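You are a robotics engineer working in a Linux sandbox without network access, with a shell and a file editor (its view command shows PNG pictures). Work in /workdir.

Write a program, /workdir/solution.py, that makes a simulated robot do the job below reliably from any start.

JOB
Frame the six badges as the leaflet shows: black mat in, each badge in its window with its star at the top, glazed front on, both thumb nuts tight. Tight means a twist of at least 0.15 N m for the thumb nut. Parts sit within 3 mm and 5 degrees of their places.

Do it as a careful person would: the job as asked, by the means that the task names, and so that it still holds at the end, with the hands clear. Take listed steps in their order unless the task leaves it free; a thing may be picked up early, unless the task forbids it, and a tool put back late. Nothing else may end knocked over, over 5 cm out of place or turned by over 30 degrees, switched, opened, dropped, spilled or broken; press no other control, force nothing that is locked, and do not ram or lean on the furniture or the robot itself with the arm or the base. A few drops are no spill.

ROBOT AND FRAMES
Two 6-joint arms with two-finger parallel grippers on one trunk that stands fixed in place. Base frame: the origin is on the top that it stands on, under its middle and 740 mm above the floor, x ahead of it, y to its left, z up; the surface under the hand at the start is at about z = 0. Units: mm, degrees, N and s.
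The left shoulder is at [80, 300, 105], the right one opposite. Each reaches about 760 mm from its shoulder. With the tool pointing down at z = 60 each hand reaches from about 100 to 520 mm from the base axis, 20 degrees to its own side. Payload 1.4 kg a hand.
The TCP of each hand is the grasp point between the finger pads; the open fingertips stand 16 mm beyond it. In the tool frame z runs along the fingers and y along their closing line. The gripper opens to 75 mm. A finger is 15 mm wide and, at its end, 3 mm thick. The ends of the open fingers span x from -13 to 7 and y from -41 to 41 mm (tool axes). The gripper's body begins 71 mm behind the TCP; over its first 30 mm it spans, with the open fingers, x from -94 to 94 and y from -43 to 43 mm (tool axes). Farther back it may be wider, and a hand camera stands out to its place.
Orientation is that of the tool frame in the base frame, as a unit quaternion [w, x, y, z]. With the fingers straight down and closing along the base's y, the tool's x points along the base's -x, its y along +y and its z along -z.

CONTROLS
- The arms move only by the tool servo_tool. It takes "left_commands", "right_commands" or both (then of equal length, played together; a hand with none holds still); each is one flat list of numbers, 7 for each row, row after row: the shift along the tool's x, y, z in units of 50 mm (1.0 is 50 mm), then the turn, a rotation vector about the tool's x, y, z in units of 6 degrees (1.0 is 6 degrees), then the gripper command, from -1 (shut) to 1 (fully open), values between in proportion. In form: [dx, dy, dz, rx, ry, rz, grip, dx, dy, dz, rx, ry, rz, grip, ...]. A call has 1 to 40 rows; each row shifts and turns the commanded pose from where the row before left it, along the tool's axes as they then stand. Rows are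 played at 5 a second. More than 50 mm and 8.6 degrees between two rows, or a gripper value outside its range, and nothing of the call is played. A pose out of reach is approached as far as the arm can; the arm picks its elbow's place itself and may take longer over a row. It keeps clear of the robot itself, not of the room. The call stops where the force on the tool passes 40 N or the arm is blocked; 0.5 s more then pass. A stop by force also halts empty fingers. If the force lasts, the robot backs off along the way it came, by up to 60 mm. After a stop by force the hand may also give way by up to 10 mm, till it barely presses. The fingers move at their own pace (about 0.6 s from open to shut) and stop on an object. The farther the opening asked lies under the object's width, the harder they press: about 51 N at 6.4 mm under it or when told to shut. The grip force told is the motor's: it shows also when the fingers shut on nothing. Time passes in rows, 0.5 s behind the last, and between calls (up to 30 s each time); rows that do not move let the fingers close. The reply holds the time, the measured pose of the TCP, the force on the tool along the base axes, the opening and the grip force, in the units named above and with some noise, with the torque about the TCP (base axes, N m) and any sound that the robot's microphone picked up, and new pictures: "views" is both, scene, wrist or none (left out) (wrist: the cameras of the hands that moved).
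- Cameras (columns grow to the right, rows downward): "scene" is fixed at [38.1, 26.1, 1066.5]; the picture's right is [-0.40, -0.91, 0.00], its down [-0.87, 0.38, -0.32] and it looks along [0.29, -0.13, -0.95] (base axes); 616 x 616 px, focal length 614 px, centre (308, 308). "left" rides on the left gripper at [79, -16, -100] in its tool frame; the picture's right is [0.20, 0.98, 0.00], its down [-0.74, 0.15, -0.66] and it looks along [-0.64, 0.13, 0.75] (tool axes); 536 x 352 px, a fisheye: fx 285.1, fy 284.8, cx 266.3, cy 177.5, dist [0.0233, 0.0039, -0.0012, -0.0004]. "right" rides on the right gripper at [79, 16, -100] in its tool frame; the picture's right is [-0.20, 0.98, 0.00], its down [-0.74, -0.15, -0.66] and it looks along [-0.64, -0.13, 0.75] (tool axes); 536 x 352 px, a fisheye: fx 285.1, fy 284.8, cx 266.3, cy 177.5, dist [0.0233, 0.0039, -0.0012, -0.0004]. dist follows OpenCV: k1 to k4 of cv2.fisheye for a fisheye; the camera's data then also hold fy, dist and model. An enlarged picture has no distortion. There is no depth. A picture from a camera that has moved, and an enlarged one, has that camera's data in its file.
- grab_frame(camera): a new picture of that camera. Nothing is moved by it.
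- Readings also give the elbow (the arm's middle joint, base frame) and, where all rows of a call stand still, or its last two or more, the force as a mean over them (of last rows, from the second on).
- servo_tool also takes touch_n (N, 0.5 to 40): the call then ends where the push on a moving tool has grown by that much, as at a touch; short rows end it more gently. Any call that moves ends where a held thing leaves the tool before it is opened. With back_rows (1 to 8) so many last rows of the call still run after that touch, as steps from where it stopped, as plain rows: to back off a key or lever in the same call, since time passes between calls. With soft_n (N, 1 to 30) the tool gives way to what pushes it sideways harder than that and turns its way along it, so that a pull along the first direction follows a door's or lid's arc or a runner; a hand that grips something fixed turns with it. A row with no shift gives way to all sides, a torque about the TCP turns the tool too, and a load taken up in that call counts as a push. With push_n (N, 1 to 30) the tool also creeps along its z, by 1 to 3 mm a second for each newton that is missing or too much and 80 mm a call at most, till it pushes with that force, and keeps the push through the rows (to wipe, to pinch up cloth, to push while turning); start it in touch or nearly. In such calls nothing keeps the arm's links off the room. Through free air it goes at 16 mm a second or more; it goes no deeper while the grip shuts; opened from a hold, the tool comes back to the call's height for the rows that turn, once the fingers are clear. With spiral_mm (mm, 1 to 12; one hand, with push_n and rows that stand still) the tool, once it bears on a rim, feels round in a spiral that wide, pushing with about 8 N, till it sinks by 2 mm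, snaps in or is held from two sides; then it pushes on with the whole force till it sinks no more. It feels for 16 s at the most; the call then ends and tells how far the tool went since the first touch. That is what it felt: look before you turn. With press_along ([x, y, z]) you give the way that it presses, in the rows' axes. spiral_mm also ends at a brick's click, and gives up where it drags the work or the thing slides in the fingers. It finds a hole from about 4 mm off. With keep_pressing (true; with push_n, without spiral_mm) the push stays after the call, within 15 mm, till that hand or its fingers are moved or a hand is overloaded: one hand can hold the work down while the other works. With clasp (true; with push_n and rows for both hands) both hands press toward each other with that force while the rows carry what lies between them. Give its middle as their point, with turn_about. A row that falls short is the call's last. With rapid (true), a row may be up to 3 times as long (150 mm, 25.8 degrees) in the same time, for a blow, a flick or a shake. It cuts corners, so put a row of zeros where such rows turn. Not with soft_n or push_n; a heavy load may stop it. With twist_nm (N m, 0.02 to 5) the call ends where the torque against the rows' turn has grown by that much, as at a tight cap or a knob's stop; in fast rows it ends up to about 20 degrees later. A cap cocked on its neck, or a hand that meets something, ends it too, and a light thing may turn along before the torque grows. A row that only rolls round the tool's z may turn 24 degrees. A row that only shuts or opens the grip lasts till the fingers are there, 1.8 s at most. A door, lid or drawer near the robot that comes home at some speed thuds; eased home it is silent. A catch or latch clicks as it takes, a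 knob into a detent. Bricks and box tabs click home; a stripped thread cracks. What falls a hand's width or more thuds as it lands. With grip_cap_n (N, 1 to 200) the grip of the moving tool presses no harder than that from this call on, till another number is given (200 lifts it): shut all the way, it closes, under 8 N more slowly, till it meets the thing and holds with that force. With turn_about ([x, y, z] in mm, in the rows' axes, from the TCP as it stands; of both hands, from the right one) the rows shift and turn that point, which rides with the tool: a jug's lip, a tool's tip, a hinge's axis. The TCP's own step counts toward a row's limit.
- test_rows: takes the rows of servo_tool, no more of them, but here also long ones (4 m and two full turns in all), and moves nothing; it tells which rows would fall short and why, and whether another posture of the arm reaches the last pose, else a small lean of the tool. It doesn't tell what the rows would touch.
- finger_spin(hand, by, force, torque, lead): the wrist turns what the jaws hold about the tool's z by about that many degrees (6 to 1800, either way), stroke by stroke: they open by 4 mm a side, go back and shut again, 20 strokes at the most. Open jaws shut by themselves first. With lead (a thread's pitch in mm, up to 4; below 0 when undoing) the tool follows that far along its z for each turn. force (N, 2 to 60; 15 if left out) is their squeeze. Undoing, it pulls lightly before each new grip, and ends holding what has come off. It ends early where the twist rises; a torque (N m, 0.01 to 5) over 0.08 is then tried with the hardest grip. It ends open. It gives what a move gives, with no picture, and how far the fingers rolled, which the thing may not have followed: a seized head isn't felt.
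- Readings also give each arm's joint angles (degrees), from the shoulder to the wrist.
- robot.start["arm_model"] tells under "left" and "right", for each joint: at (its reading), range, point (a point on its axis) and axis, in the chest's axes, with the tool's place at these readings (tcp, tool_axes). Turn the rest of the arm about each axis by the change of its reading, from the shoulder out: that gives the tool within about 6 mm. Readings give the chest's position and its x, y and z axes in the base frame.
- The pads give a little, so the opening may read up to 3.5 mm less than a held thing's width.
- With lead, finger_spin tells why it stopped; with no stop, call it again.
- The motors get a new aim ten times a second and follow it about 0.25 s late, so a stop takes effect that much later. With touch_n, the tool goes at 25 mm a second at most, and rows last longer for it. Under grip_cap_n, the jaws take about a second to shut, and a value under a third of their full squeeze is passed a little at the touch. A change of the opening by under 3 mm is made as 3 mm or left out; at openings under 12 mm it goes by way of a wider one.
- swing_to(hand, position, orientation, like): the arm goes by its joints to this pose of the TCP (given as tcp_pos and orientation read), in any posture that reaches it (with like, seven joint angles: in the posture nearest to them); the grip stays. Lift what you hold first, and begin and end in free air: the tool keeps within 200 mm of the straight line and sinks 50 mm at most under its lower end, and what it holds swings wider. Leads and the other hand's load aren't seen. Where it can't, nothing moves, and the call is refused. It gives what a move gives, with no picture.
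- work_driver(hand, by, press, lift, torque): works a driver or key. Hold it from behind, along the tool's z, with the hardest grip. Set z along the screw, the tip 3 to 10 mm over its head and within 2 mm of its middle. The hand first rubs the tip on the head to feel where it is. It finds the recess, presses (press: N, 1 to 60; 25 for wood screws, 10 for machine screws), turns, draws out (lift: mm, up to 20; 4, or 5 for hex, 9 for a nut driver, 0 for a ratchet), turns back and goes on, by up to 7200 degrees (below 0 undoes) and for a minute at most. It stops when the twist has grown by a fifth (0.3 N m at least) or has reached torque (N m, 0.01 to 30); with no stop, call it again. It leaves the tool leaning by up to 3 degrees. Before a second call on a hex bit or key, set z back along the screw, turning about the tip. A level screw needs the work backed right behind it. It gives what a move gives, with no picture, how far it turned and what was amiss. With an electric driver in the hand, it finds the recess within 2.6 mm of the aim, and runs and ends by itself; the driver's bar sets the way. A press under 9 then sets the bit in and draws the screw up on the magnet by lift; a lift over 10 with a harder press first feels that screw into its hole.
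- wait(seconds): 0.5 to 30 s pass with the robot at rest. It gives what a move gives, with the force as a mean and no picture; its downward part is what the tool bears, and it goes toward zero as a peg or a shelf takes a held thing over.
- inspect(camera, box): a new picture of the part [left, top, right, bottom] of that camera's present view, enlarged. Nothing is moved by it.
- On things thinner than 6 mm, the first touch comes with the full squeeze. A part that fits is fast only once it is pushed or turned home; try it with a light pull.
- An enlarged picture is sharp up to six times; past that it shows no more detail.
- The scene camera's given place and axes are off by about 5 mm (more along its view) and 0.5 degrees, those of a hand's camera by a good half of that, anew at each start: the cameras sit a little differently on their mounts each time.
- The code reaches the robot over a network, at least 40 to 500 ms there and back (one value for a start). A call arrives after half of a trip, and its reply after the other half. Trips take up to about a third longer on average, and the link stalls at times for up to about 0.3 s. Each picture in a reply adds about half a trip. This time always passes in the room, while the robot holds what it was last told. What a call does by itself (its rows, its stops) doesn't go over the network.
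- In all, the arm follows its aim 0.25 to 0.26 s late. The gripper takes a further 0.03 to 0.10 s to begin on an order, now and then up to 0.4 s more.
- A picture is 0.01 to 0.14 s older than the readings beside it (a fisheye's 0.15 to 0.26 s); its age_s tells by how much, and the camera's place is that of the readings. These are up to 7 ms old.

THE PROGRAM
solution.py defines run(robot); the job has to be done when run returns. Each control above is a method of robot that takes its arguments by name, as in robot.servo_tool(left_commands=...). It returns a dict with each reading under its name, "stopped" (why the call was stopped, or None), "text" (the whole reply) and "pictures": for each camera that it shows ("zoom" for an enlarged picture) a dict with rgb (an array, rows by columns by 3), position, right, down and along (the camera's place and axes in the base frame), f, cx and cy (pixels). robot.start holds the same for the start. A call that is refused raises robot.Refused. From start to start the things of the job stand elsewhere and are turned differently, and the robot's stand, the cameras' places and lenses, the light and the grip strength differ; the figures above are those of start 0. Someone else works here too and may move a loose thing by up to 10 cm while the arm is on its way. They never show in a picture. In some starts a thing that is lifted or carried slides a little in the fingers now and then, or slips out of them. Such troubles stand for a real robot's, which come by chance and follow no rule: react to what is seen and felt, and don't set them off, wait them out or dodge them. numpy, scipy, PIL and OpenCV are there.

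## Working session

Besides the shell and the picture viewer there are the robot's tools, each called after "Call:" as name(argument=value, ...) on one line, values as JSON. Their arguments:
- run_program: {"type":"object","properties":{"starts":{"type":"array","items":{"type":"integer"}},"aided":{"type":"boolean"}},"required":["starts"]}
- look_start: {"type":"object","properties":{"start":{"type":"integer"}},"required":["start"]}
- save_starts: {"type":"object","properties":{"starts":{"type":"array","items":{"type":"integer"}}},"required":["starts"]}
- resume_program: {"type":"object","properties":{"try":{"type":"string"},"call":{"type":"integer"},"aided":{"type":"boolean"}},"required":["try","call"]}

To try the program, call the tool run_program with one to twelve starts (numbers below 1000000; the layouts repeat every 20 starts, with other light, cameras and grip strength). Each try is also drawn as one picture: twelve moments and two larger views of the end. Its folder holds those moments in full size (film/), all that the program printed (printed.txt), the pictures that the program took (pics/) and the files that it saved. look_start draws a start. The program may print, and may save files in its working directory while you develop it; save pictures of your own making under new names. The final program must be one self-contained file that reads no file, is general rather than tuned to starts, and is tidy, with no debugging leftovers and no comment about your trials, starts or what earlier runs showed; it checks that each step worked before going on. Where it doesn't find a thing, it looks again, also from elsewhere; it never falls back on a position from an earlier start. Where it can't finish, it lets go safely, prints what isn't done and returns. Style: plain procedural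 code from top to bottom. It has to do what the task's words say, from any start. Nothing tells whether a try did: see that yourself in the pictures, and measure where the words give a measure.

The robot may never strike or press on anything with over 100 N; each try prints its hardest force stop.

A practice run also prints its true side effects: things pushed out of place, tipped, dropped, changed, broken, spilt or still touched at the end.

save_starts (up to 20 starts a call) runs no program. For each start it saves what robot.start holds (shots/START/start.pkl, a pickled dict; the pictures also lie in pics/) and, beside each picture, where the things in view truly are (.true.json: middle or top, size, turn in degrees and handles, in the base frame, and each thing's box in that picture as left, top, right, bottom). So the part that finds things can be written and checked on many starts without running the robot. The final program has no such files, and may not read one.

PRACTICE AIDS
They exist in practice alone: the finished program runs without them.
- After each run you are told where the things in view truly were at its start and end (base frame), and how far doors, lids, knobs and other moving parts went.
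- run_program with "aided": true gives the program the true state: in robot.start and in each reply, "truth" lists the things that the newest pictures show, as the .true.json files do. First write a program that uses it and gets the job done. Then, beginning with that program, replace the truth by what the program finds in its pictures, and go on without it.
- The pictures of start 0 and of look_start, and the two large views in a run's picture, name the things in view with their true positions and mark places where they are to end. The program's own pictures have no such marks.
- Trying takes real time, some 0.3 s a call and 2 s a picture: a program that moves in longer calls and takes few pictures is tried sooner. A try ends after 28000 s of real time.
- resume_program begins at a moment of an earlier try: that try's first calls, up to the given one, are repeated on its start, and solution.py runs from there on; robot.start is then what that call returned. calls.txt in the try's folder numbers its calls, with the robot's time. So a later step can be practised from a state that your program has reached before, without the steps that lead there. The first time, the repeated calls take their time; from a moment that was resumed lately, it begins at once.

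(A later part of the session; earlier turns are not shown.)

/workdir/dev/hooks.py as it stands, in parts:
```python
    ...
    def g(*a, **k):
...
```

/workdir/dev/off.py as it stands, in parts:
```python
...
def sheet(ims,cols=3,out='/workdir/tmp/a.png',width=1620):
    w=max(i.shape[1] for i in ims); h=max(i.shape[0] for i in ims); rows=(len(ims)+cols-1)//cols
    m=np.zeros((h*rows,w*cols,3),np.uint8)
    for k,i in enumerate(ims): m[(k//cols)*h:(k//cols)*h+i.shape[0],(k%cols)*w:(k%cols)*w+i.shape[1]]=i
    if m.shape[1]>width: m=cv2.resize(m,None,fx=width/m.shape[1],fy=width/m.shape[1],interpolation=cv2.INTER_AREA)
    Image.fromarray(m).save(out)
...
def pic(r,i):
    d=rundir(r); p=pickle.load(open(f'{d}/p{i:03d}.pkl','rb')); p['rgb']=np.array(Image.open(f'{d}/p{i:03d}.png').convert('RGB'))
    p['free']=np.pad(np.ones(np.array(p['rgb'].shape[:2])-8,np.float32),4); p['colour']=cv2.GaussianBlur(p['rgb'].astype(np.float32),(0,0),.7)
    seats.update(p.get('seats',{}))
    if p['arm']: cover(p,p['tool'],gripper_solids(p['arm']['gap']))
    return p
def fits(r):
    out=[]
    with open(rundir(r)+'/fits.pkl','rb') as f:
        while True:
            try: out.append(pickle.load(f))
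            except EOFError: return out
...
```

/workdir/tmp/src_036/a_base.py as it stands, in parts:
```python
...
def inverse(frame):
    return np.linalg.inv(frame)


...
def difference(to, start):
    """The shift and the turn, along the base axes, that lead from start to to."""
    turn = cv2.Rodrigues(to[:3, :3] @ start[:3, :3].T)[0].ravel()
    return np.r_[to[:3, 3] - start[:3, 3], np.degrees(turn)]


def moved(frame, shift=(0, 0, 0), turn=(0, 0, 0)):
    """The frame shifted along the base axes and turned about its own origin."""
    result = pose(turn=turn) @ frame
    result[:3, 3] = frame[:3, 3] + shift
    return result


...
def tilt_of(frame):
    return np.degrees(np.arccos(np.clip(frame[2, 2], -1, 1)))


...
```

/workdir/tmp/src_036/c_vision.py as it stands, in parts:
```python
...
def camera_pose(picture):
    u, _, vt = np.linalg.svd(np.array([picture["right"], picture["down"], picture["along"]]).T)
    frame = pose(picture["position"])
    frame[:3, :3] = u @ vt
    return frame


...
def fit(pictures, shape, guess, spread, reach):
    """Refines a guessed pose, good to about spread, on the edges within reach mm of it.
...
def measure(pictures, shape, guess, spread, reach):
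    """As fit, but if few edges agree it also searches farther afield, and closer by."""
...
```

```bash
cd /workdir; grep -n -E "XX|STEP|start_nut|watch_nut|find_stud|fit .* nut" runs/036_start132/log.txt | cut -c1-190 | sed -n '1,200p' | grep -n -A60 "STEP put_front" | cut -c1-190 | head -120
```

```text
10:280:[260  571s] STEP put_front True
11-285:[264  579s] > start_nut left nut
12-287:[266  585s]   fit [71] nut [286.37 355.93  16.92  -0.29   0.22   7.92] d [ 1.42  4.43 -5.08 -0.27  0.24  7.92] q 0.99
13-290:[269  589s]   fit [72] nut [291.57 344.39  17.68  -0.1    0.9   -0.05] d [ 3.6   1.56 -4.32 -0.1   0.9  -0.05] q 0.94
14-295:[272  593s]   fit [73] nut [288.03 344.96  23.33   0.55   0.66   0.08] d [ 0.26 -0.53  5.46  0.55  0.66  0.07] q 0.83
15-298:[274  598s]   fit [74] nut [287.44 344.63  23.05   0.62   0.51  -0.09] d [-0.59 -0.33 -0.28  0.08 -0.15 -0.03] q 0.90
16-304:[281  611s]   fit [76] nut [340.21 155.41  86.74  -0.93   0.27  70.22] d [ 0.08  0.05  0.02 -0.96  0.46  0.  ] q 0.88
17-305:[281  611s]   fit [76] nut [340.17 155.63  86.37  -0.1   -0.19  70.21] d [ 0.03  0.27 -0.35 -0.13  0.   -0.  ] q 0.92
18-307:[281  611s]   find_stud [-1.54  0.79 -0.  ]
19-310:[289  628s]   fit [78] nut [334.64 154.14  64.52  -0.37   2.03  69.58] d [ 0.14 -0.04  0.16 -0.82  1.62  0.01] q 0.85
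20-311:[289  628s]   fit [78] nut [334.69 154.09  64.67  -0.98   2.51  69.54] d [ 0.19 -0.08  0.31 -1.42  2.1  -0.03] q 0.87
21-312:[289  628s]   fit [78] nut [334.62 154.11  64.52  -0.21   1.79  69.53] d [ 0.12 -0.06  0.17 -0.65  1.38 -0.03] q 0.83
22-313:[289  628s]   fit [78] nut [334.56 154.06  64.48   0.46   0.47  69.55] d [ 0.06 -0.11  0.12  0.02  0.05  0.  ] q 0.87
23-314:[289  628s]   watch_nut [-2.5   0.4  10.48] F [-0.9  1.3  1. ]
24-317:[297  644s]   fit [80] nut [334.34 153.77  63.78   0.38   1.77  69.56] d [ 0.03 -0.03  0.06 -0.17  1.07  0.01] q 0.91
25-318:[297  644s]   fit [80] nut [334.31 153.69  63.86   0.57   0.73  69.55] d [ 0.   -0.11  0.14  0.01  0.03  0.  ] q 0.87
26-319:[297  644s]   watch_nut [-2.92 -0.06  9.58] F [-0.6  1.4  1.8]
27-322:[301  650s]   fit [82] nut [335.61 154.98  65.78  -0.21   1.75  69.56] d [ 0.09  0.11 -0.08 -0.56  1.64 -0.  ] q 0.90
28-323:[301  650s]   fit [82] nut [335.51 154.91  65.8    0.36   0.15  69.56] d [-0.01  0.05 -0.05  0.    0.04  0.  ] q 0.88
29-324:[301  650s]   watch_nut [-1.72  1.34 11.81] F [-0.4  0.   1.3]
30-329:[307  658s] XX put_nut the left nut is not on its stud
31-338:[315  681s] > start_nut left nut
32-345:[321  695s]   fit [89] nut [328.04 184.68  22.19   0.01   0.34   0.54] d [ 4.22  0.6  -7.81  0.01  0.34  0.54] q 0.42
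33-349:[324  705s]   fit [90] nut [327.88 185.61  22.46  -0.32  -0.13  -3.47] d [ 0.42  1.02 -2.38 -0.32 -0.14 -3.47] q 0.41
34-353:[327  717s]   fit [91] nut [323.98 185.7   25.83  -0.16   0.38  -0.18] d [ 3.03 -0.79 -4.17 -0.16  0.38 -0.18] q 0.42
35-354:[327  717s]   fit [91] nut [320.11 185.63  38.11  -0.22   0.15   3.35] d [  6.85  -2.96 -13.89  -0.22   0.15   3.35] q 0.44
36-361:[333  734s]   fit [93] nut [326.45 187.49  21.07  -0.21   0.2   -0.15] d [ 4.9  -0.37 -5.98 -0.21  0.2  -0.15] q 0.45
37-362:[333  734s]   fit [93] nut [325.91 187.54  22.24  -0.25   0.26  -0.25] d [ 5.76 -1.01 -7.76 -0.25  0.26 -0.24] q 0.45
38-369:[339  755s]   fit [95] nut [324.6  185.73  23.73  -0.36   0.33  -0.32] d [ 3.95 -0.47 -6.27 -0.36  0.33 -0.32] q 0.41
39-370:[339  755s]   fit [95] nut [327.23 185.09  17.57  -0.02   0.09  -0.13] d [-1.13  0.99  5.57 -0.02  0.09 -0.13] q 0.40
40-371:[339  755s]   fit [95] nut [319.97 185.66  37.78  -0.22   0.42  -0.79] d [  7.02  -2.65 -14.22  -0.22   0.42  -0.79] q 0.46
41-375:[342  767s]   fit [96] nut [327.86 191.14  28.52  -1.01   0.1    1.05] d [  1.8   -5.31 -12.    -1.01   0.11   1.05] q 0.43
42-376:[342  767s]   fit [96] nut [327.97 190.68  27.46  -1.07  -0.02   1.01] d [-0.89 -0.17 -2.54 -1.07 -0.01  1.01] q 0.49
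43-377:[342  767s]   fit [96] nut [330.44 183.76  14.33  -0.47   0.39   0.02] d [-3.32  1.31  2.33 -0.47  0.39  0.02] q 0.54
44-380:[344  776s]   fit [97] nut [327.78 184.88   8.1  178.2  -25.19  -8.05] d [-2.45  0.93  3.1   0.02 -0.13  0.  ] q 0.60
45-381:[344  776s]   fit [97] nut [ 327.78  185.03    8.33 -178.15   25.16   -8.04] d [-2.46  1.08  3.33  0.11 -0.33  0.01] q 0.58
46-382:[344  776s]   fit [97] nut [327.78 184.88   8.09 178.19 -25.19  -8.05] d [-2.45  0.93  3.1   0.01 -0.13  0.  ] q 0.60
47-383:[344  776s]   fit [97] nut [327.89 184.93  18.01  -0.09   0.02   0.04] d [-4.14 -2.22 -1.11 -0.09  0.02  0.04] q 0.64
48-386:[347  783s]   fit [98] nut [ 328.17  185.43    8.47 -177.23   24.89   -8.  ] d [ 0.3   0.22 -0.08  0.05 -0.1   0.06] q 0.56
49-387:[347  783s]   fit [98] nut [ 328.18  185.46    8.52 -177.19   24.32   -7.82] d [ 0.32  0.24 -0.04  0.15 -0.28  0.24] q 0.52
50-388:[347  783s]   fit [98] nut [ 328.17  185.43    8.47 -177.24   24.89   -8.  ] d [ 0.3   0.21 -0.09  0.05 -0.09  0.06] q 0.56
51-389:[347  783s]   fit [98] nut [328.23 185.18  17.95  -0.14   0.09   0.63] d [-0.74 -5.34 -4.82 -0.14  0.09  0.63] q 0.56
52-397:[355  808s]   fit [99] nut [-4.11 11.58 -5.86  1.94 -1.31 -1.43] d [ 10.19  -1.42 -17.86   1.96  -1.28  -1.41] q 0.43
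53-399:[355  808s] XX start_nut the right hand does not see the nut in the other
54-415:[370  852s] > start_nut left nut
55-421:[376  866s]   fit [104] nut [330.28 193.98  16.81  -0.03   0.83   0.15] d [-0.05 -0.36  7.28 -0.02  0.83  0.15] q 0.64
56-422:[376  866s]   fit [104] nut [ 328.15  194.7    12.01 -179.52   -9.37    2.99] d [-1.98  0.72  5.2   0.23  0.68  2.84] q 0.90
57-426:[379  873s]   fit [105] nut [329.33 194.43  18.93   1.18  -0.08   0.11] d [ 3.58  4.23 -7.4   1.17 -0.08  0.11] q 0.80
58-427:[379  873s]   fit [105] nut [329.02 194.29   9.52 178.06   6.49   2.07] d [-0.32 -0.35  0.59 -2.99  2.93  2.03] q 0.85
59-430:[382  880s]   fit [106] nut [327.86 192.5    8.85 178.12   9.17   2.93] d [-1.16 -1.79 -0.68  0.13 -0.07 -0.05] q 0.84
60-431:[382  880s]   fit [106] nut [327.86 192.51   8.85 178.25   8.97   2.86] d [-1.16 -1.78 -0.67  0.25 -0.1  -0.12] q 0.87
61-432:[382  880s]   fit [106] nut [327.84 192.48   8.89 178.14   9.06   2.89] d [-1.18 -1.81 -0.63  0.14  0.03 -0.09] q 0.89
62-434:[384  883s]   fit [107] nut [327.76 192.52   8.98 178.09   9.17   2.93] d [-0.1   0.03  0.13 -0.02 -0.09  0.  ] q 0.87
63-439:[391  906s]   fit [108] nut [ 1.79  1.19 -7.86  1.33  1.81 -1.53] d [ 4.19 -1.31 -7.86  1.31  1.83 -1.55] q 0.72
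64-442:[394  913s]   fit [109] nut [-0.13  1.    0.95  2.02  0.98 -2.26] d [ 1.57 -0.8   0.95  2.    1.02 -2.28] q 0.77
65-460:[413  955s]   fit [110] nut [ 194.02 -105.83    8.56    0.59   -0.06   -0.41] d [ 0.16  0.42  1.26  0.59 -0.06 -0.41] q 0.80
66-465:[417  966s]   fit [111] nut [ 194.34 -104.17   14.86    0.37    0.13    0.05] d [-0.78  1.26  6.17  0.37  0.13  0.05] q 0.83
67-468:[420  973s]   fit [112] nut [ 193.62 -104.81   14.18    0.62    0.24   -0.4 ] d [-0.72 -0.65 -0.67  0.24  0.11  0.01] q 0.73
68-469:[420  973s]   fit [112] nut [ 193.71 -104.94   14.08    1.58    0.72   -0.24] d [-0.63 -0.77 -0.78  1.2   0.6   0.15] q 0.77
69-470:[420  973s]   fit [112] nut [ 193.62 -104.81   14.18    0.61    0.24   -0.38] d [-0.72 -0.65 -0.68  0.24  0.11  0.02] q 0.73
70-476:[427  989s]   fit [114] nut [338.47 154.98  83.49  -0.28   1.25 145.14] d [ 0.11 -0.42 -0.09 -0.49  0.74  0.01] q 0.94
```

```bash
cd /workdir; sed -n '304,335p' runs/036_start132/log.txt | cut -c1-190; echo ...; grep -n -B32 -A3 "right nut is not on its stud" runs/036_start132/log.txt | cut -c1-190; cat runs/036_start132/printed.txt
```

```text
[281  611s]   fit [76] nut [340.21 155.41  86.74  -0.93   0.27  70.22] d [ 0.08  0.05  0.02 -0.96  0.46  0.  ] q 0.88
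[281  611s]   fit [76] nut [340.17 155.63  86.37  -0.1   -0.19  70.21] d [ 0.03  0.27 -0.35 -0.13  0.   -0.  ] q 0.92
[281  611s]   fit [76] stud [336.43 154.3   47.77   0.41  -0.14  -1.07] d [-1.54  0.79 -0.    0.   -0.   -0.  ] q 0.94
[281  611s]   find_stud [-1.54  0.79 -0.  ]
[287  628s]   settle left [ 336.41  153.96   72.49  -17.2  -178.95  -95.49] 0.4 6 12 -> [ 1.91  0.11  0.21 -0.17 -0.08  0.12]
[288  628s]   fit [77] front [334.99  48.82  39.02   0.53  -0.1   -1.14] d [-1.04  0.23  0.    0.13  0.04 -0.07] q 0.96
[289  628s]   fit [78] nut [334.64 154.14  64.52  -0.37   2.03  69.58] d [ 0.14 -0.04  0.16 -0.82  1.62  0.01] q 0.85
[289  628s]   fit [78] nut [334.69 154.09  64.67  -0.98   2.51  69.54] d [ 0.19 -0.08  0.31 -1.42  2.1  -0.03] q 0.87
[289  628s]   fit [78] nut [334.62 154.11  64.52  -0.21   1.79  69.53] d [ 0.12 -0.06  0.17 -0.65  1.38 -0.03] q 0.83
[289  628s]   fit [78] nut [334.56 154.06  64.48   0.46   0.47  69.55] d [ 0.06 -0.11  0.12  0.02  0.05  0.  ] q 0.87
[289  628s]   watch_nut [-2.5   0.4  10.48] F [-0.9  1.3  1. ]
[295  644s]   settle left [ 335.46  154.27   72.6   -17.26 -178.86  -95.51] 0.4 6 12 -> [ 1.17  0.7   1.07 -0.29 -0.23  0.1 ]
[296  644s]   fit [79] front [335.2   48.91  39.28   0.54  -0.06  -1.12] d [0.2  0.09 0.26 0.01 0.04 0.02] q 0.96
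[297  644s]   fit [80] nut [334.34 153.77  63.78   0.38   1.77  69.56] d [ 0.03 -0.03  0.06 -0.17  1.07  0.01] q 0.91
[297  644s]   fit [80] nut [334.31 153.69  63.86   0.57   0.73  69.55] d [ 0.   -0.11  0.14  0.01  0.03  0.  ] q 0.87
[297  644s]   watch_nut [-2.92 -0.06  9.58] F [-0.6  1.4  1.8]
[299  650s]   settle left [ 335.64  154.48   72.74  -17.12 -178.9   -95.47] 0.4 6 12 -> [ 0.22 -0.3  -0.78 -0.12  0.38  0.14]
[300  650s]   fit [81] front [335.12  48.74  38.96   0.56  -0.1   -1.17] d [-0.07 -0.17 -0.32  0.02 -0.03 -0.04] q 0.97
[301  650s]   fit [82] nut [335.61 154.98  65.78  -0.21   1.75  69.56] d [ 0.09  0.11 -0.08 -0.56  1.64 -0.  ] q 0.90
[301  650s]   fit [82] nut [335.51 154.91  65.8    0.36   0.15  69.56] d [-0.01  0.05 -0.05  0.    0.04  0.  ] q 0.88
[301  650s]   watch_nut [-1.72  1.34 11.81] F [-0.4  0.   1.3]
[302  653s]   gap left 29 -> 29.4 0.1
[303  655s]   sink left 72.4->94.4 err [ 0.81 -1.64  5.11 -0.11 -0.57  0.16] F [ 1.2  0.5 -2.4]
[304  656s]   gap left 44 -> 44.3 0.1
[306  658s]   fit [83] front [335.43  51.4   39.84   0.27   0.03  -0.54] d [ 0.31  2.66  0.88 -0.3   0.12  0.63] q 1.00
[307  658s] XX put_nut the left nut is not on its stud
[307  658s] == checkpoint mishap1 real 1379
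[308  660s] > find_box_again True
[309  662s]   gap left 75 -> 75.0 0.1
[311  669s]   fit [85] front [335.23  51.72  41.13   0.38   0.27  -0.97] d [ 0.8  -1.67 10.29  0.39  0.27  1.02] q 1.00
[311  669s]   spot 85 front True [335.23  51.72  41.13   0.38   0.27  -0.97]
[311  669s] > put_nut left nut
...
627-[585 1400s]   fit [153] nut [196.81  -0.99  12.8   -1.84  -0.47   3.97] d [-0.06  1.83 -0.24 -1.85 -0.41  3.97] q 0.81
628-[585 1400s]   spot 153 nut True [196.81  -0.99  12.8   -1.84  -0.47   3.97]
629-[587 1408s]   settle right [ 196.75   -0.77   34.2   111.37 -140.4   -51.57] 1.0 2 -> [ 0.34  0.06  0.08 -0.14  0.18  0.03]
630-[588 1408s]   fit [154] nut [ 196.43   -0.88   12.18   -2.25   -0.75 -171.69] d [-0.38  0.11 -0.62 -0.41 -0.28 -0.11] q 0.63
631-[588 1408s]   fit [154] nut [ 195.66    0.58    9.84   -1.83   -0.57 -171.5 ] d [-1.15  1.58 -2.96  0.   -0.1   0.08] q 0.77
632-[588 1408s]   fit [154] nut [ 196.32   -0.75   11.96   -2.28   -0.65 -171.35] d [-0.49  0.24 -0.84 -0.45 -0.17  0.23] q 0.60
633-[590 1414s]   settle right [ 195.59    0.8    31.23  111.6  -140.31  -51.5 ] 1.0 2 -> [-0.57 -1.37 -1.29 -0.5   0.11 -0.3 ]
634-[591 1414s]   fit [155] nut [ 195.49    1.33    9.38   -1.49   -0.43 -171.52] d [-0.17  0.75 -0.46  0.34  0.14 -0.02] q 0.78
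635-[591 1414s]   fit [155] nut [ 195.43    1.42    9.2    -1.19   -0.3  -171.63] d [-0.22  0.84 -0.64  0.65  0.27 -0.13] q 0.79
636-[591 1414s]   fit [155] nut [ 195.5     1.31    9.41   -1.52   -0.42 -171.56] d [-0.16  0.73 -0.43  0.31  0.15 -0.06] q 0.78
637-[592 1417s]   sink right 32.5->16.4 err [-1.35 -2.    0.7  -0.19  0.09 -0.36] F [1.  0.2 1.8]
638-[593 1419s]   gap right 0 -> 22.5 20.0
639-[594 1420s]   sink right 16.9->30.4 err [ 0.93  0.82  1.22 -0.11  0.05  0.  ] F [ 0.  -0.5 -2.4]
640-[597 1429s]   settle right [ 333.67  -55.26   94.64 -159.31   82.29  -27.32] 2.0 3 12 -> [ 1.22 -0.23  1.7   0.37  0.04 -0.03]
641-[598 1429s]   fit [156] front [336.98  50.06  40.44  -0.34   0.04  -1.63] d [ 1.25  0.18  0.21  0.16 -0.19 -0.28] q 0.90
642-[599 1429s]   fit [157] nut [ 334.91  -56.34   89.86   -1.57   -2.55 -147.15] d [ 2.81 -1.55  4.42 -1.74 -2.6   0.01] q 1.00
643-[599 1429s]   fit [157] nut [ 332.54  -54.48   86.06    0.18    0.05 -147.19] d [ 0.44  0.32  0.61  0.01 -0.01 -0.  ] q 0.75
644-[599 1429s]   fit [157] nut [ 332.88  -54.73   86.58    0.08   -0.12 -147.19] d [ 0.79  0.07  1.14 -0.09 -0.17 -0.  ] q 0.73
645-[599 1429s]   fit [157] nut [ 332.51  -54.45   86.01    0.19    0.05 -147.19] d [ 0.41  0.34  0.56  0.01 -0.   -0.  ] q 0.75
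646-[599 1429s]   fit [157] stud [334.1  -55.51  49.06  -0.34   0.04  -1.63] d [ 0.1  -0.66 -0.    0.   -0.   -0.  ] q 1.00
647-[599 1429s]   find_stud [ 0.1  -0.66 -0.  ]
648-[601 1435s]   settle right [ 334.03  -56.05   72.74 -159.26   82.93  -27.51] 0.4 6 12 -> [-0.22  0.01 -0.25  0.07 -0.23 -0.  ]
649-[602 1435s]   fit [158] front [336.74  50.12  40.05  -0.44   0.01  -1.55] d [-0.24  0.06 -0.38 -0.1  -0.03  0.08] q 0.88
650-[603 1435s]   fit [159] nut [ 336.61  -57.35   69.8    -1.42   -2.1  -147.38] d [ 2.31 -1.85  3.69 -1.66 -2.49  0.01] q 0.96
651-[603 1435s]   fit [159] nut [ 334.24  -55.43   66.01    0.26    0.4  -147.41] d [-0.06  0.07 -0.1   0.02  0.01 -0.  ] q 0.77
652-[603 1435s]   fit [159] nut [ 336.57  -57.28   69.42    0.1     0.08 -147.41] d [ 2.28 -1.78  3.31 -0.14 -0.3  -0.  ] q 0.78
653-[603 1435s]   fit [159] nut [ 334.23  -55.42   65.99    0.26    0.4  -147.41] d [-0.07  0.08 -0.12  0.02  0.01 -0.  ] q 0.77
654-[603 1435s]   watch_nut [ 0.33 -0.69 11.15] F [ 0.5 -0.5  1.2]
655-[604 1438s]   gap right 29 -> 29.4 0.2
656-[605 1440s]   sink right 72.7->94.7 err [-0.14  1.81  4.15  0.05 -0.36 -0.01] F [ 1.  -0.2 -2.7]
657-[606 1441s]   gap right 44 -> 44.3 0.1
658-[608 1442s]   fit [160] front [335.76  50.85  40.18  -0.28   0.31  -1.45] d [-0.98  0.73  0.13  0.16  0.3   0.09] q 0.88
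659:[609 1442s] XX put_nut the right nut is not on its stud
660-[609 1442s] == checkpoint mishap3 real 2908
661-[610 1445s] > find_box_again True
662-[611 1446s]   gap left 75 -> 74.8 0.0
Trouble: the left nut is not on its stud.
Trouble: the right hand does not see the nut in the other.
Trouble: the right nut is not on its stud.
The badges are framed.
```

```bash
cd /workdir; cat dev/off.py; cat dev/show.py; ls runs | tail -30; df -h /workdir | tail -1; nproc
```

```text
"offline helpers: loads the program's parts"
import sys,os,glob,pickle,types,json,time
import numpy as np, cv2
from PIL import Image
np.set_printoptions(linewidth=200,suppress=True,precision=2)
M=types.ModuleType('M')
for f in sorted(glob.glob('/workdir/src/[a-z]_*.py')): exec(compile(open(f).read(),f,'exec'),M.__dict__)
globals().update({k:v for k,v in M.__dict__.items() if not k.startswith('__') and k!='robot'})
def fake(start):
    M.robot=types.SimpleNamespace(start=pickle.load(open(f'/workdir/shots/{start%20}/start.pkl','rb')))
    for h in('left','right'): M.set_up_arm(h)
def oldlog(run):
    "pictures of the early experiments"
    out={}; fake(int(run.split('start')[1]))
    for e in pickle.load(open(run+'/log.pkl','rb')):
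        p=dict(e['pic']); p['rgb']=np.array(Image.open(f"{run}/{e['name']}.png").convert('RGB'))
        if 'dist' in p: continue
        p['pose']=camera_pose(p); p['free']=np.pad(np.ones(np.array(p['rgb'].shape[:2])-8,np.float32),4)
        p['colour']=cv2.GaussianBlur(p['rgb'].astype(np.float32),(0,0),.7); p['cam']=h=e['cam']
        if h!='scene':
            p['gap']=e['read'][h+'_finger_gap']; p['tool']=p['pose']@inverse(arms[h]['mount']); cover(p,p['tool'],gripper_solids(p['gap']))
            p['joints']=unchain(h,p['tool'],np.array(e['read'][h+'_joint angles'])[JOINTS])
        out[e['name']]=p
    return out
def draw(p,items=(),scale=1,mask=True,label=None):
    im=cv2.resize(p['rgb'],None,fx=scale,fy=scale,interpolation=cv2.INTER_CUBIC)
    if mask:
        m=cv2.resize(p['free'],None,fx=scale,fy=scale,interpolation=cv2.INTER_NEAREST).astype(np.uint8)
        im[cv2.morphologyEx(m,cv2.MORPH_GRADIENT,np.ones((2,2),np.uint8))>0]=(0,255,255)
    for it in items:
        shape,T=it[:2]; col=it[2] if len(it)>2 else (0,255,0)
        e=outline(shape,carry(inverse(T),p['pose'][:3,3])); u,d=project(p,carry(T,e[:,:3]))
        for a in (u+.5)*scale-.5:
            if np.abs(a).max()<1e4: cv2.circle(im,(int(round(a[0])),int(round(a[1]))),1,col,-1)
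    if label: cv2.putText(im,label,(4,16),0,.5,(0,0,0),3); cv2.putText(im,label,(4,16),0,.5,(255,255,255),1)
    return im
def sheet(ims,cols=3,out='/workdir/tmp/a.png',width=1620):
    w=max(i.shape[1] for i in ims); h=max(i.shape[0] for i in ims); rows=(len(ims)+cols-1)//cols
    m=np.zeros((h*rows,w*cols,3),np.uint8)
    for k,i in enumerate(ims): m[(k//cols)*h:(k//cols)*h+i.shape[0],(k%cols)*w:(k%cols)*w+i.shape[1]]=i
    if m.shape[1]>width: m=cv2.resize(m,None,fx=width/m.shape[1],fy=width/m.shape[1],interpolation=cv2.INTER_AREA)
    Image.fromarray(m).save(out)
def six(T): return np.r_[T[:3,3],difference(T,levelled(T))[3:5],yaw_of(T)]
def bundle(views,shape,model,x0,reach=1.0):
    "views: (picture, pose); model(x, eye) -> edges. Fits the shape's parameters with all poses free."
    x=np.array(x0,float); Ts=[T for _,T in views]
    for it in range(4):
        A=[];b=[];res=[]
        for i,(p,_) in enumerate(views):
            T=Ts[i]; eye=carry(inverse(T),p['pose'][:3,3]); e=model(x,eye)
            pl,n,sh,c=find_edges(p,marking(p['colour'],shape),carry(T,e[:,:3]),e[:,3:]@T[:3,:3].T,reach if it<2 else reach/2); ok=sh&(c>.1)
            f=lambda d,x:((project(p,carry(moved(T,d[:3],d[3:]),model(x,eye)[ok,:3]))[0]-pl[ok])*n[ok]).sum(1)
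            d=least_squares(lambda d:np.r_[f(d,x),d*.05],np.zeros(6),loss='cauchy',f_scale=.4).x; r=f(d,x); w=1/np.sqrt(1+(r/.4)**2)
            Jd=np.array([(f(d+k*1e-3,x)-r)/1e-3 for k in np.eye(6)]).T*w[:,None]; Jx=np.array([(f(d,x+k*1e-3)-r)/1e-3 for k in np.eye(len(x))]).T*w[:,None]
            Jx=Jx-Jd@np.linalg.solve(Jd.T@Jd+.0025*np.eye(6),Jd.T@Jx); A.append(Jx); b.append(r*w); res.append(r); Ts[i]=moved(T,d[:3],d[3:])
        A=np.vstack(A); b=np.concatenate(b); H=A.T@A+1e-2*np.eye(len(x)); x=x-np.linalg.solve(H,A.T@b)
        print(x,'+-',np.sqrt(np.diag(np.linalg.inv(H)))*.5,'med res',np.median(np.abs(np.concatenate(res))).round(3))
    return x,Ts
def rundir(r):
    r=str(r); return r if os.path.isdir(r) else sorted(glob.glob(f'/workdir/runs/{r}*' if '_' not in r else '/workdir/runs/'+r.replace('_','_start') if 'start' not in r else '/workdir/runs/'+r))[-1]
def pic(r,i):
    d=rundir(r); p=pickle.load(open(f'{d}/p{i:03d}.pkl','rb')); p['rgb']=np.array(Image.open(f'{d}/p{i:03d}.png').convert('RGB'))
    p['free']=np.pad(np.ones(np.array(p['rgb'].shape[:2])-8,np.float32),4); p['colour']=cv2.GaussianBlur(p['rgb'].astype(np.float32),(0,0),.7)
    seats.update(p.get('seats',{}))
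    if p['arm']: cover(p,p['tool'],gripper_solids(p['arm']['gap']))
    return p
def fits(r):
    out=[]
    with open(rundir(r)+'/fits.pkl','rb') as f:
        while True:
            try: out.append(pickle.load(f))
            except EOFError: return out
def fitpics(r,F):
    P=[pic(r,i) for i in F['ids']]
    for p,m in zip(P,F['free'] or []): p['free']=np.unpackbits(m).reshape(p['free'].shape).astype(np.float32)
    return P
"show.py COLS RUN ids... [RUN ids...]: pictures with their last fits"
from off import *
ims=[]
for a in sys.argv[2:]:
    if '_' in a: r=a; FF=fits(r); continue
    for i in (range(int(a.split('-')[0]),int(a.split('-')[1])+1) if '-' in a else [int(a)]):
        p=pic(r,i); F=[f for f in FF if i in f['ids'] and f['shape']!='ring' and f['free'] is not None]
        if F: p=fitpics(r,F[-1])[F[-1]['ids'].index(i)]
        ims.append(draw(p,[(f['shape'],f['T'],(0,255,0) if f['q']>.55 else (255,0,0)) for f in F],label=f"{r} #{i} {p['cam']} "+' '.join(f"{f['shape']} {f['q']:.2f}" for f in F[:3])))
sheet(ims,int(sys.argv[1]))
034_start91
034_start92
034_start93
034_start94
034_start95
034_start96
035_start100
035_start103
035_start105
035_start108
035_start110
035_start112
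035_start114
035_start115
035_start116
035_start117
035_start118
035_start119
036_start121
036_start122
036_start123
036_start124
036_start125
036_start126
036_start127
036_start129
036_start131
036_start132
036_start133
036_start138
/dev/vda        252G   15G   67G  19% /
2
```

```bash
cd /workdir/dev; python3 show.py 3 036_131 65 66 67 68 69 70; cp ../tmp/a.png ../tmp/b.png
cat > t54.py <<'EOF'
from off import *
# nut check_hold: free fit against tight refit
rows=[]
for r in sorted(glob.glob('/workdir/runs/03[56]_start*')):
    F=fits(r)
    for i,f in enumerate(F):
        if f['shape']=='nut' and tuple(f['spread'])==(4,4,3,4,4,4) and f['reach']==4:
            grp=[g for g in F[i:i+6] if g['ids']==f['ids'] and g['shape']=='nut']
            free=[g for g in grp if g['spread'][3]>1]; tight=[g for g in grp if g['spread'][3]<1]
            if not tight: continue
            def best(L):
                b=L[0]
                for o in L[1:]:
                    if o['q']>b['q']+.05: b=o
                return b
            a,b=best(free),best(tight)
            rows.append((r[-12:],f['ids'][0],a['q'],b['q'],tilt_of(inverse(f['guess'])@a['T']),*difference(a['T'],b['T'])[:3]))
d=np.array([r[2]-r[3] for r in rows]); print(len(rows),np.percentile(d,[5,25,50,75,95,100]))
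for r in sorted(rows,key=lambda r:r[3]-r[2])[:14]: print(r[0],r[1],np.array(r[2:]))
EOF
python3 t54.py
```

```text
138 [-0.02  0.    0.02  0.07  0.14  0.25]
036_start132 157 [ 1.    0.75  3.13  2.37 -1.86  3.81]
036_start132 159 [ 0.96  0.77  2.99  2.36 -1.92  3.8 ]
036_start124 139 [ 0.98  0.8   3.8   0.28 -0.15  0.84]
035_start116 114 [ 0.94  0.78  3.58  0.15 -0.11  0.69]
035_start116 112 [ 0.96  0.8   3.97  0.33 -0.31  1.03]
036_start124 145 [ 0.96  0.8   3.6   0.16 -0.12  0.76]
036_start132 116 [0.91 0.75 3.26 0.06 0.18 0.16]
036_start124 143 [ 0.96  0.82  3.55  0.19 -0.16  0.82]
036_start131 118 [ 0.92  0.78  3.16 -0.07  0.    0.35]
035_start100 115 [ 0.96  0.82  4.12  0.15 -0.13  0.76]
036_start122 139 [ 0.96  0.82  3.59 -0.07 -0.03  0.41]
035_start110 127 [ 1.    0.88  4.01  0.03 -0.09  0.66]
035_start105 102 [ 0.96  0.85  4.39  0.17 -0.19  0.93]
035_start105 104 [ 0.96  0.85  4.1   0.1  -0.12  0.75]
```

View /workdir/tmp/b.png

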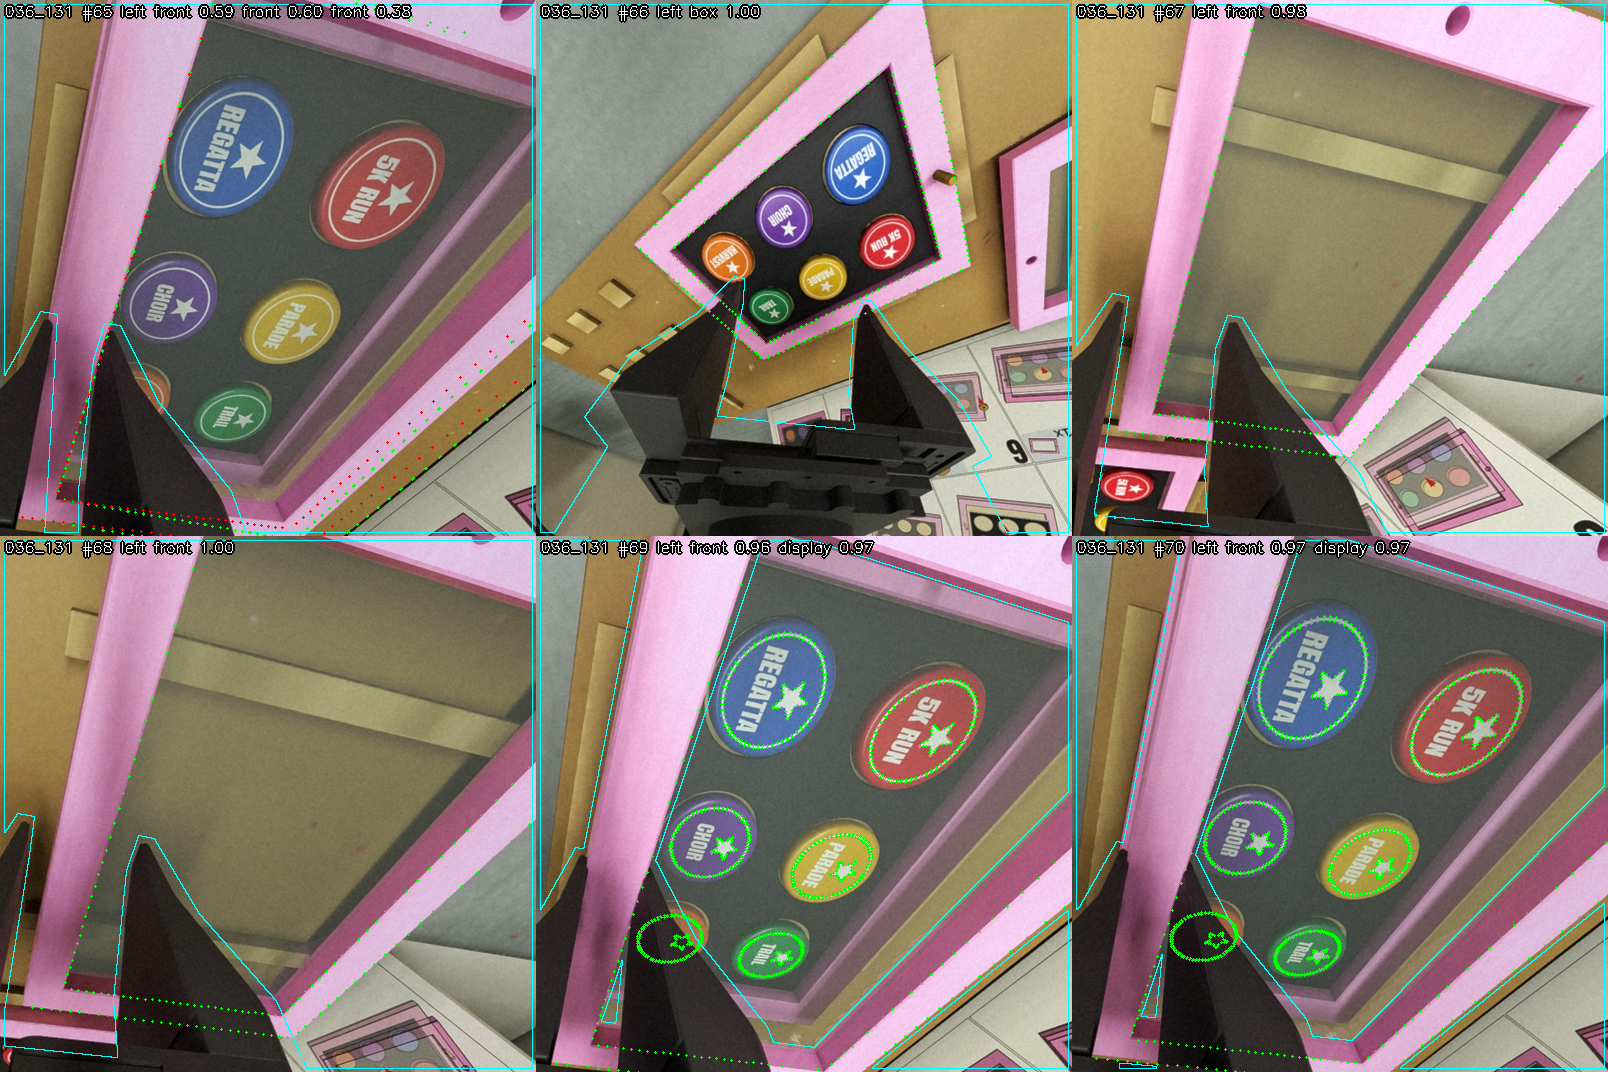

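```bash
cd /workdir/dev; cat > t55.py <<'EOF'
from off import *
rows=[]
for r in sorted(glob.glob('/workdir/runs/03[56]_start*')):
    F=fits(r); done=set()
    for i,f in enumerate(F):
        if f['shape']=='nut' and tuple(f['spread'])==(4,4,3,4,4,4) and f['reach']==4 and f['ids'][0] not in done:
            done.add(f['ids'][0])
            P=[pic(r,f['ids'][0])]; guess=f['guess']
            fr,q=measure(P,'nut',guess,(4,4,3,4,4,4),4)
            if tilt_of(inverse(guess)@fr)>=6.5: continue
            a,qa=measure(P,'nut',guess,(3,3,2,.3,.3,.1),4)
            g=moved(guess,difference(fr,guess)[:3])
            b,qb=measure(P,'nut',g,(3,3,2,.3,.3,.1),4)
            c,qc=fit(P,'nut',g,(3,3,2,.3,.3,.1),2)
            rows.append((r[-12:],f['ids'][0],q,qa,qb,qc,*difference(b,a)[:3],*difference(c,a)[:3]))
A=np.array([r[2:] for r in rows]); print(len(A),A[:,:4].mean(0),A[:,:4].min(0)); print(np.percentile(np.linalg.norm(A[:,4:7],axis=1),[50,90,97,100]),np.percentile(np.linalg.norm(A[:,7:10],axis=1),[50,90,97,100]))
for r in sorted(rows,key=lambda r:-np.linalg.norm(r[6:9]))[:8]: print(r[0],r[1],np.array(r[2:]))
EOF
python3 t55.py
cat > t56.py <<'EOF'
from off import *
ims=[]
for s in range(20):
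    st=pickle.load(open(f'/workdir/shots/{s}/start.pkl','rb')); p=st['pictures']['scene']
    T=json.load(open(glob.glob(f'/workdir/shots/{s}/pics/*scene.true.json')[0]))
    L=T if isinstance(T,list) else T.get('things',T)
    if s==0: print(json.dumps(L)[:2500])
    ims.append(cv2.resize(p['rgb'],(400,400),interpolation=cv2.INTER_AREA))
sheet(ims,5,width=2000)
EOF
python3 t56.py
```

```text
138 [0.91 0.87 0.87 0.87] [0.79 0.75 0.75 0.75]
[0.04 0.1  0.17 4.86] [0.04 0.11 0.16 4.87]
036_start132 157 [ 1.    0.75  0.8   0.8   2.49 -1.99  3.67  2.5  -2.    3.68]
036_start132 159 [ 0.96  0.77  0.76  0.76  2.5  -2.    3.64  2.51 -2.01  3.64]
035_start110 121 [ 0.92  0.84  0.86  0.86  0.09 -0.15  0.23  0.09 -0.15  0.22]
035_start114 133 [ 0.92  0.86  0.88  0.88 -0.12  0.08 -0.21 -0.12  0.08 -0.21]
036_start124 143 [ 0.96  0.82  0.84  0.82  0.07 -0.08  0.13  0.07 -0.06  0.11]
036_start122 139 [ 0.96  0.82  0.86  0.86  0.07 -0.09  0.13  0.07 -0.08  0.13]
036_start132 175 [ 0.96  0.86  0.88  0.88  0.08 -0.05  0.12  0.07 -0.05  0.11]
035_start100 117 [ 0.98  0.9   0.88  0.88  0.06 -0.06  0.11  0.06 -0.06  0.11]
[{"name": "window mat", "centre": [459.0, -252.0, 21.0], "size": [188.0, 128.0, 3.0], "yaw": -90.0, "tilt": 0, "foot_top_z": [19.0, 22.0], "box": [289, 192, 407, 280]}, {"name": "glazed front", "centre": [439.0, 268.0, 27.0], "size": [230.0, 170.0, 15.0], "yaw": -90.0, "tilt": 0, "foot_top_z": [19.0, 34.0], "box": [19, 283, 164, 424]}, {"name": "red souvenir badge", "centre": [275.0, -252.0, 20.0], "size": [44.0, 44.0, 8.0], "yaw": -55.0, "tilt": 0, "foot_top_z": [16.0, 24.0], "box": [381, 305, 406, 330]}, {"name": "yellow souvenir badge", "centre": [345.0, -322.0, 20.0], "size": [44.0, 44.0, 8.0], "yaw": -140.0, "tilt": 0, "foot_top_z": [16.0, 24.0], "box": [398, 258, 423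, 281]}, {"name": "green souvenir badge", "centre": [275.0, -182.0, 20.0], "size": [44.0, 44.0, 8.0], "yaw": -70.0, "tilt": 0, "foot_top_z": [16.0, 24.0], "box": [346, 321, 371, 345]}, {"name": "blue souvenir badge", "centre": [345.0, -182.0, 20.0], "size": [44.0, 44.0, 8.0], "yaw": -115.0, "tilt": 0, "foot_top_z": [16.0, 24.0], "box": [329, 287, 354, 311]}, {"name": "purple souvenir badge", "centre": [275.0, -322.0, 20.0], "size": [44.0, 44.0, 8.0], "yaw": -30.0, "tilt": 0, "foot_top_z": [16.0, 24.0], "box": [416, 290, 441, 314]}, {"name": "orange souvenir badge", "centre": [345.0, -252.0, 20.0], "size": [44.0, 44.0, 8.0], "yaw": -130.0, "tilt": 0, "foot_top_z": [16.0, 24.0], "box": [364, 272, 388, 296]}, {"name": "thumb nut", "centre": [292.0, 225.0, 16.0], "size": [24.0, 23.0, 14.0], "yaw": -90.0, "tilt": 0, "foot_top_z": [9.0, 23.0], "box": [129, 412, 144, 427]}, {"name": "thumb nut", "centre": [292.0, 305.0, 16.0], "size": [24.0, 23.0, 14.0], "yaw": -90.0, "tilt": 0, "foot_top_z": [9.0, 23.0], "box": [83, 431, 99, 446]}, {"name": "badge frame work board", "centre": [387.0, 10.0, 10.0], "size": [760.0, 300.0, 19.0], "yaw": -90.0, "tilt": 0, "foot_top_z": [0.0, 19.0], "box": [33, 195, 460, 482]}, {"name": "shadow box", "centre": [342.0, 10.0, 30.0], "size": [230.0, 170.0, 41.0], "yaw": -90.0, "tilt": 0, "foot_top_z": [9.0, 50.0], "box": [164, 275, 323, 414]}, {"name": "badge frame leaflet", "centre": [647.0, 21.0, 133.0], "size": [420.0, 193.0, 265.0], "yaw": -89.0, "tilt": 0, "foot_top_z": [0.0, 265.0], "box": [0, 51, 299, 293]}]
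```

```bash
cd /workdir/dev; cat > t56.py <<'EOF'
from off import *
ims=[]
for s in range(20):
    st=pickle.load(open(f'/workdir/shots/{s}/start.pkl','rb')); p=dict(st['pictures']['scene']); p['pose']=camera_pose(p)
    L=json.load(open(glob.glob(f'/workdir/shots/{s}/pics/*scene.true.json')[0]))
    lf=[t for t in L if 'leaflet' in t['name']][0]; l,t,r,b=lf['box']
    print(s,lf['centre'],lf['yaw'],[ (x['name'][:3],x['yaw']) for x in L if 'souvenir' in x['name']])
    im=p['rgb'][max(t,0):b,max(l,0):r]; k=400/max(im.shape[:2]); ims.append(cv2.resize(im,None,fx=k,fy=k,interpolation=cv2.INTER_CUBIC))
sheet(ims,5,width=2000)
EOF
python3 t56.py | cut -c1-160
```

```text
Traceback (most recent call last):
  File "/workdir/dev/t56.py", line 6, in <module>
    lf=[t for t in L if 'leaflet' in t['name']][0]; l,t,r,b=lf['box']
                                     ~^^^^^^^^
TypeError: string indices must be integers, not 'str'
```

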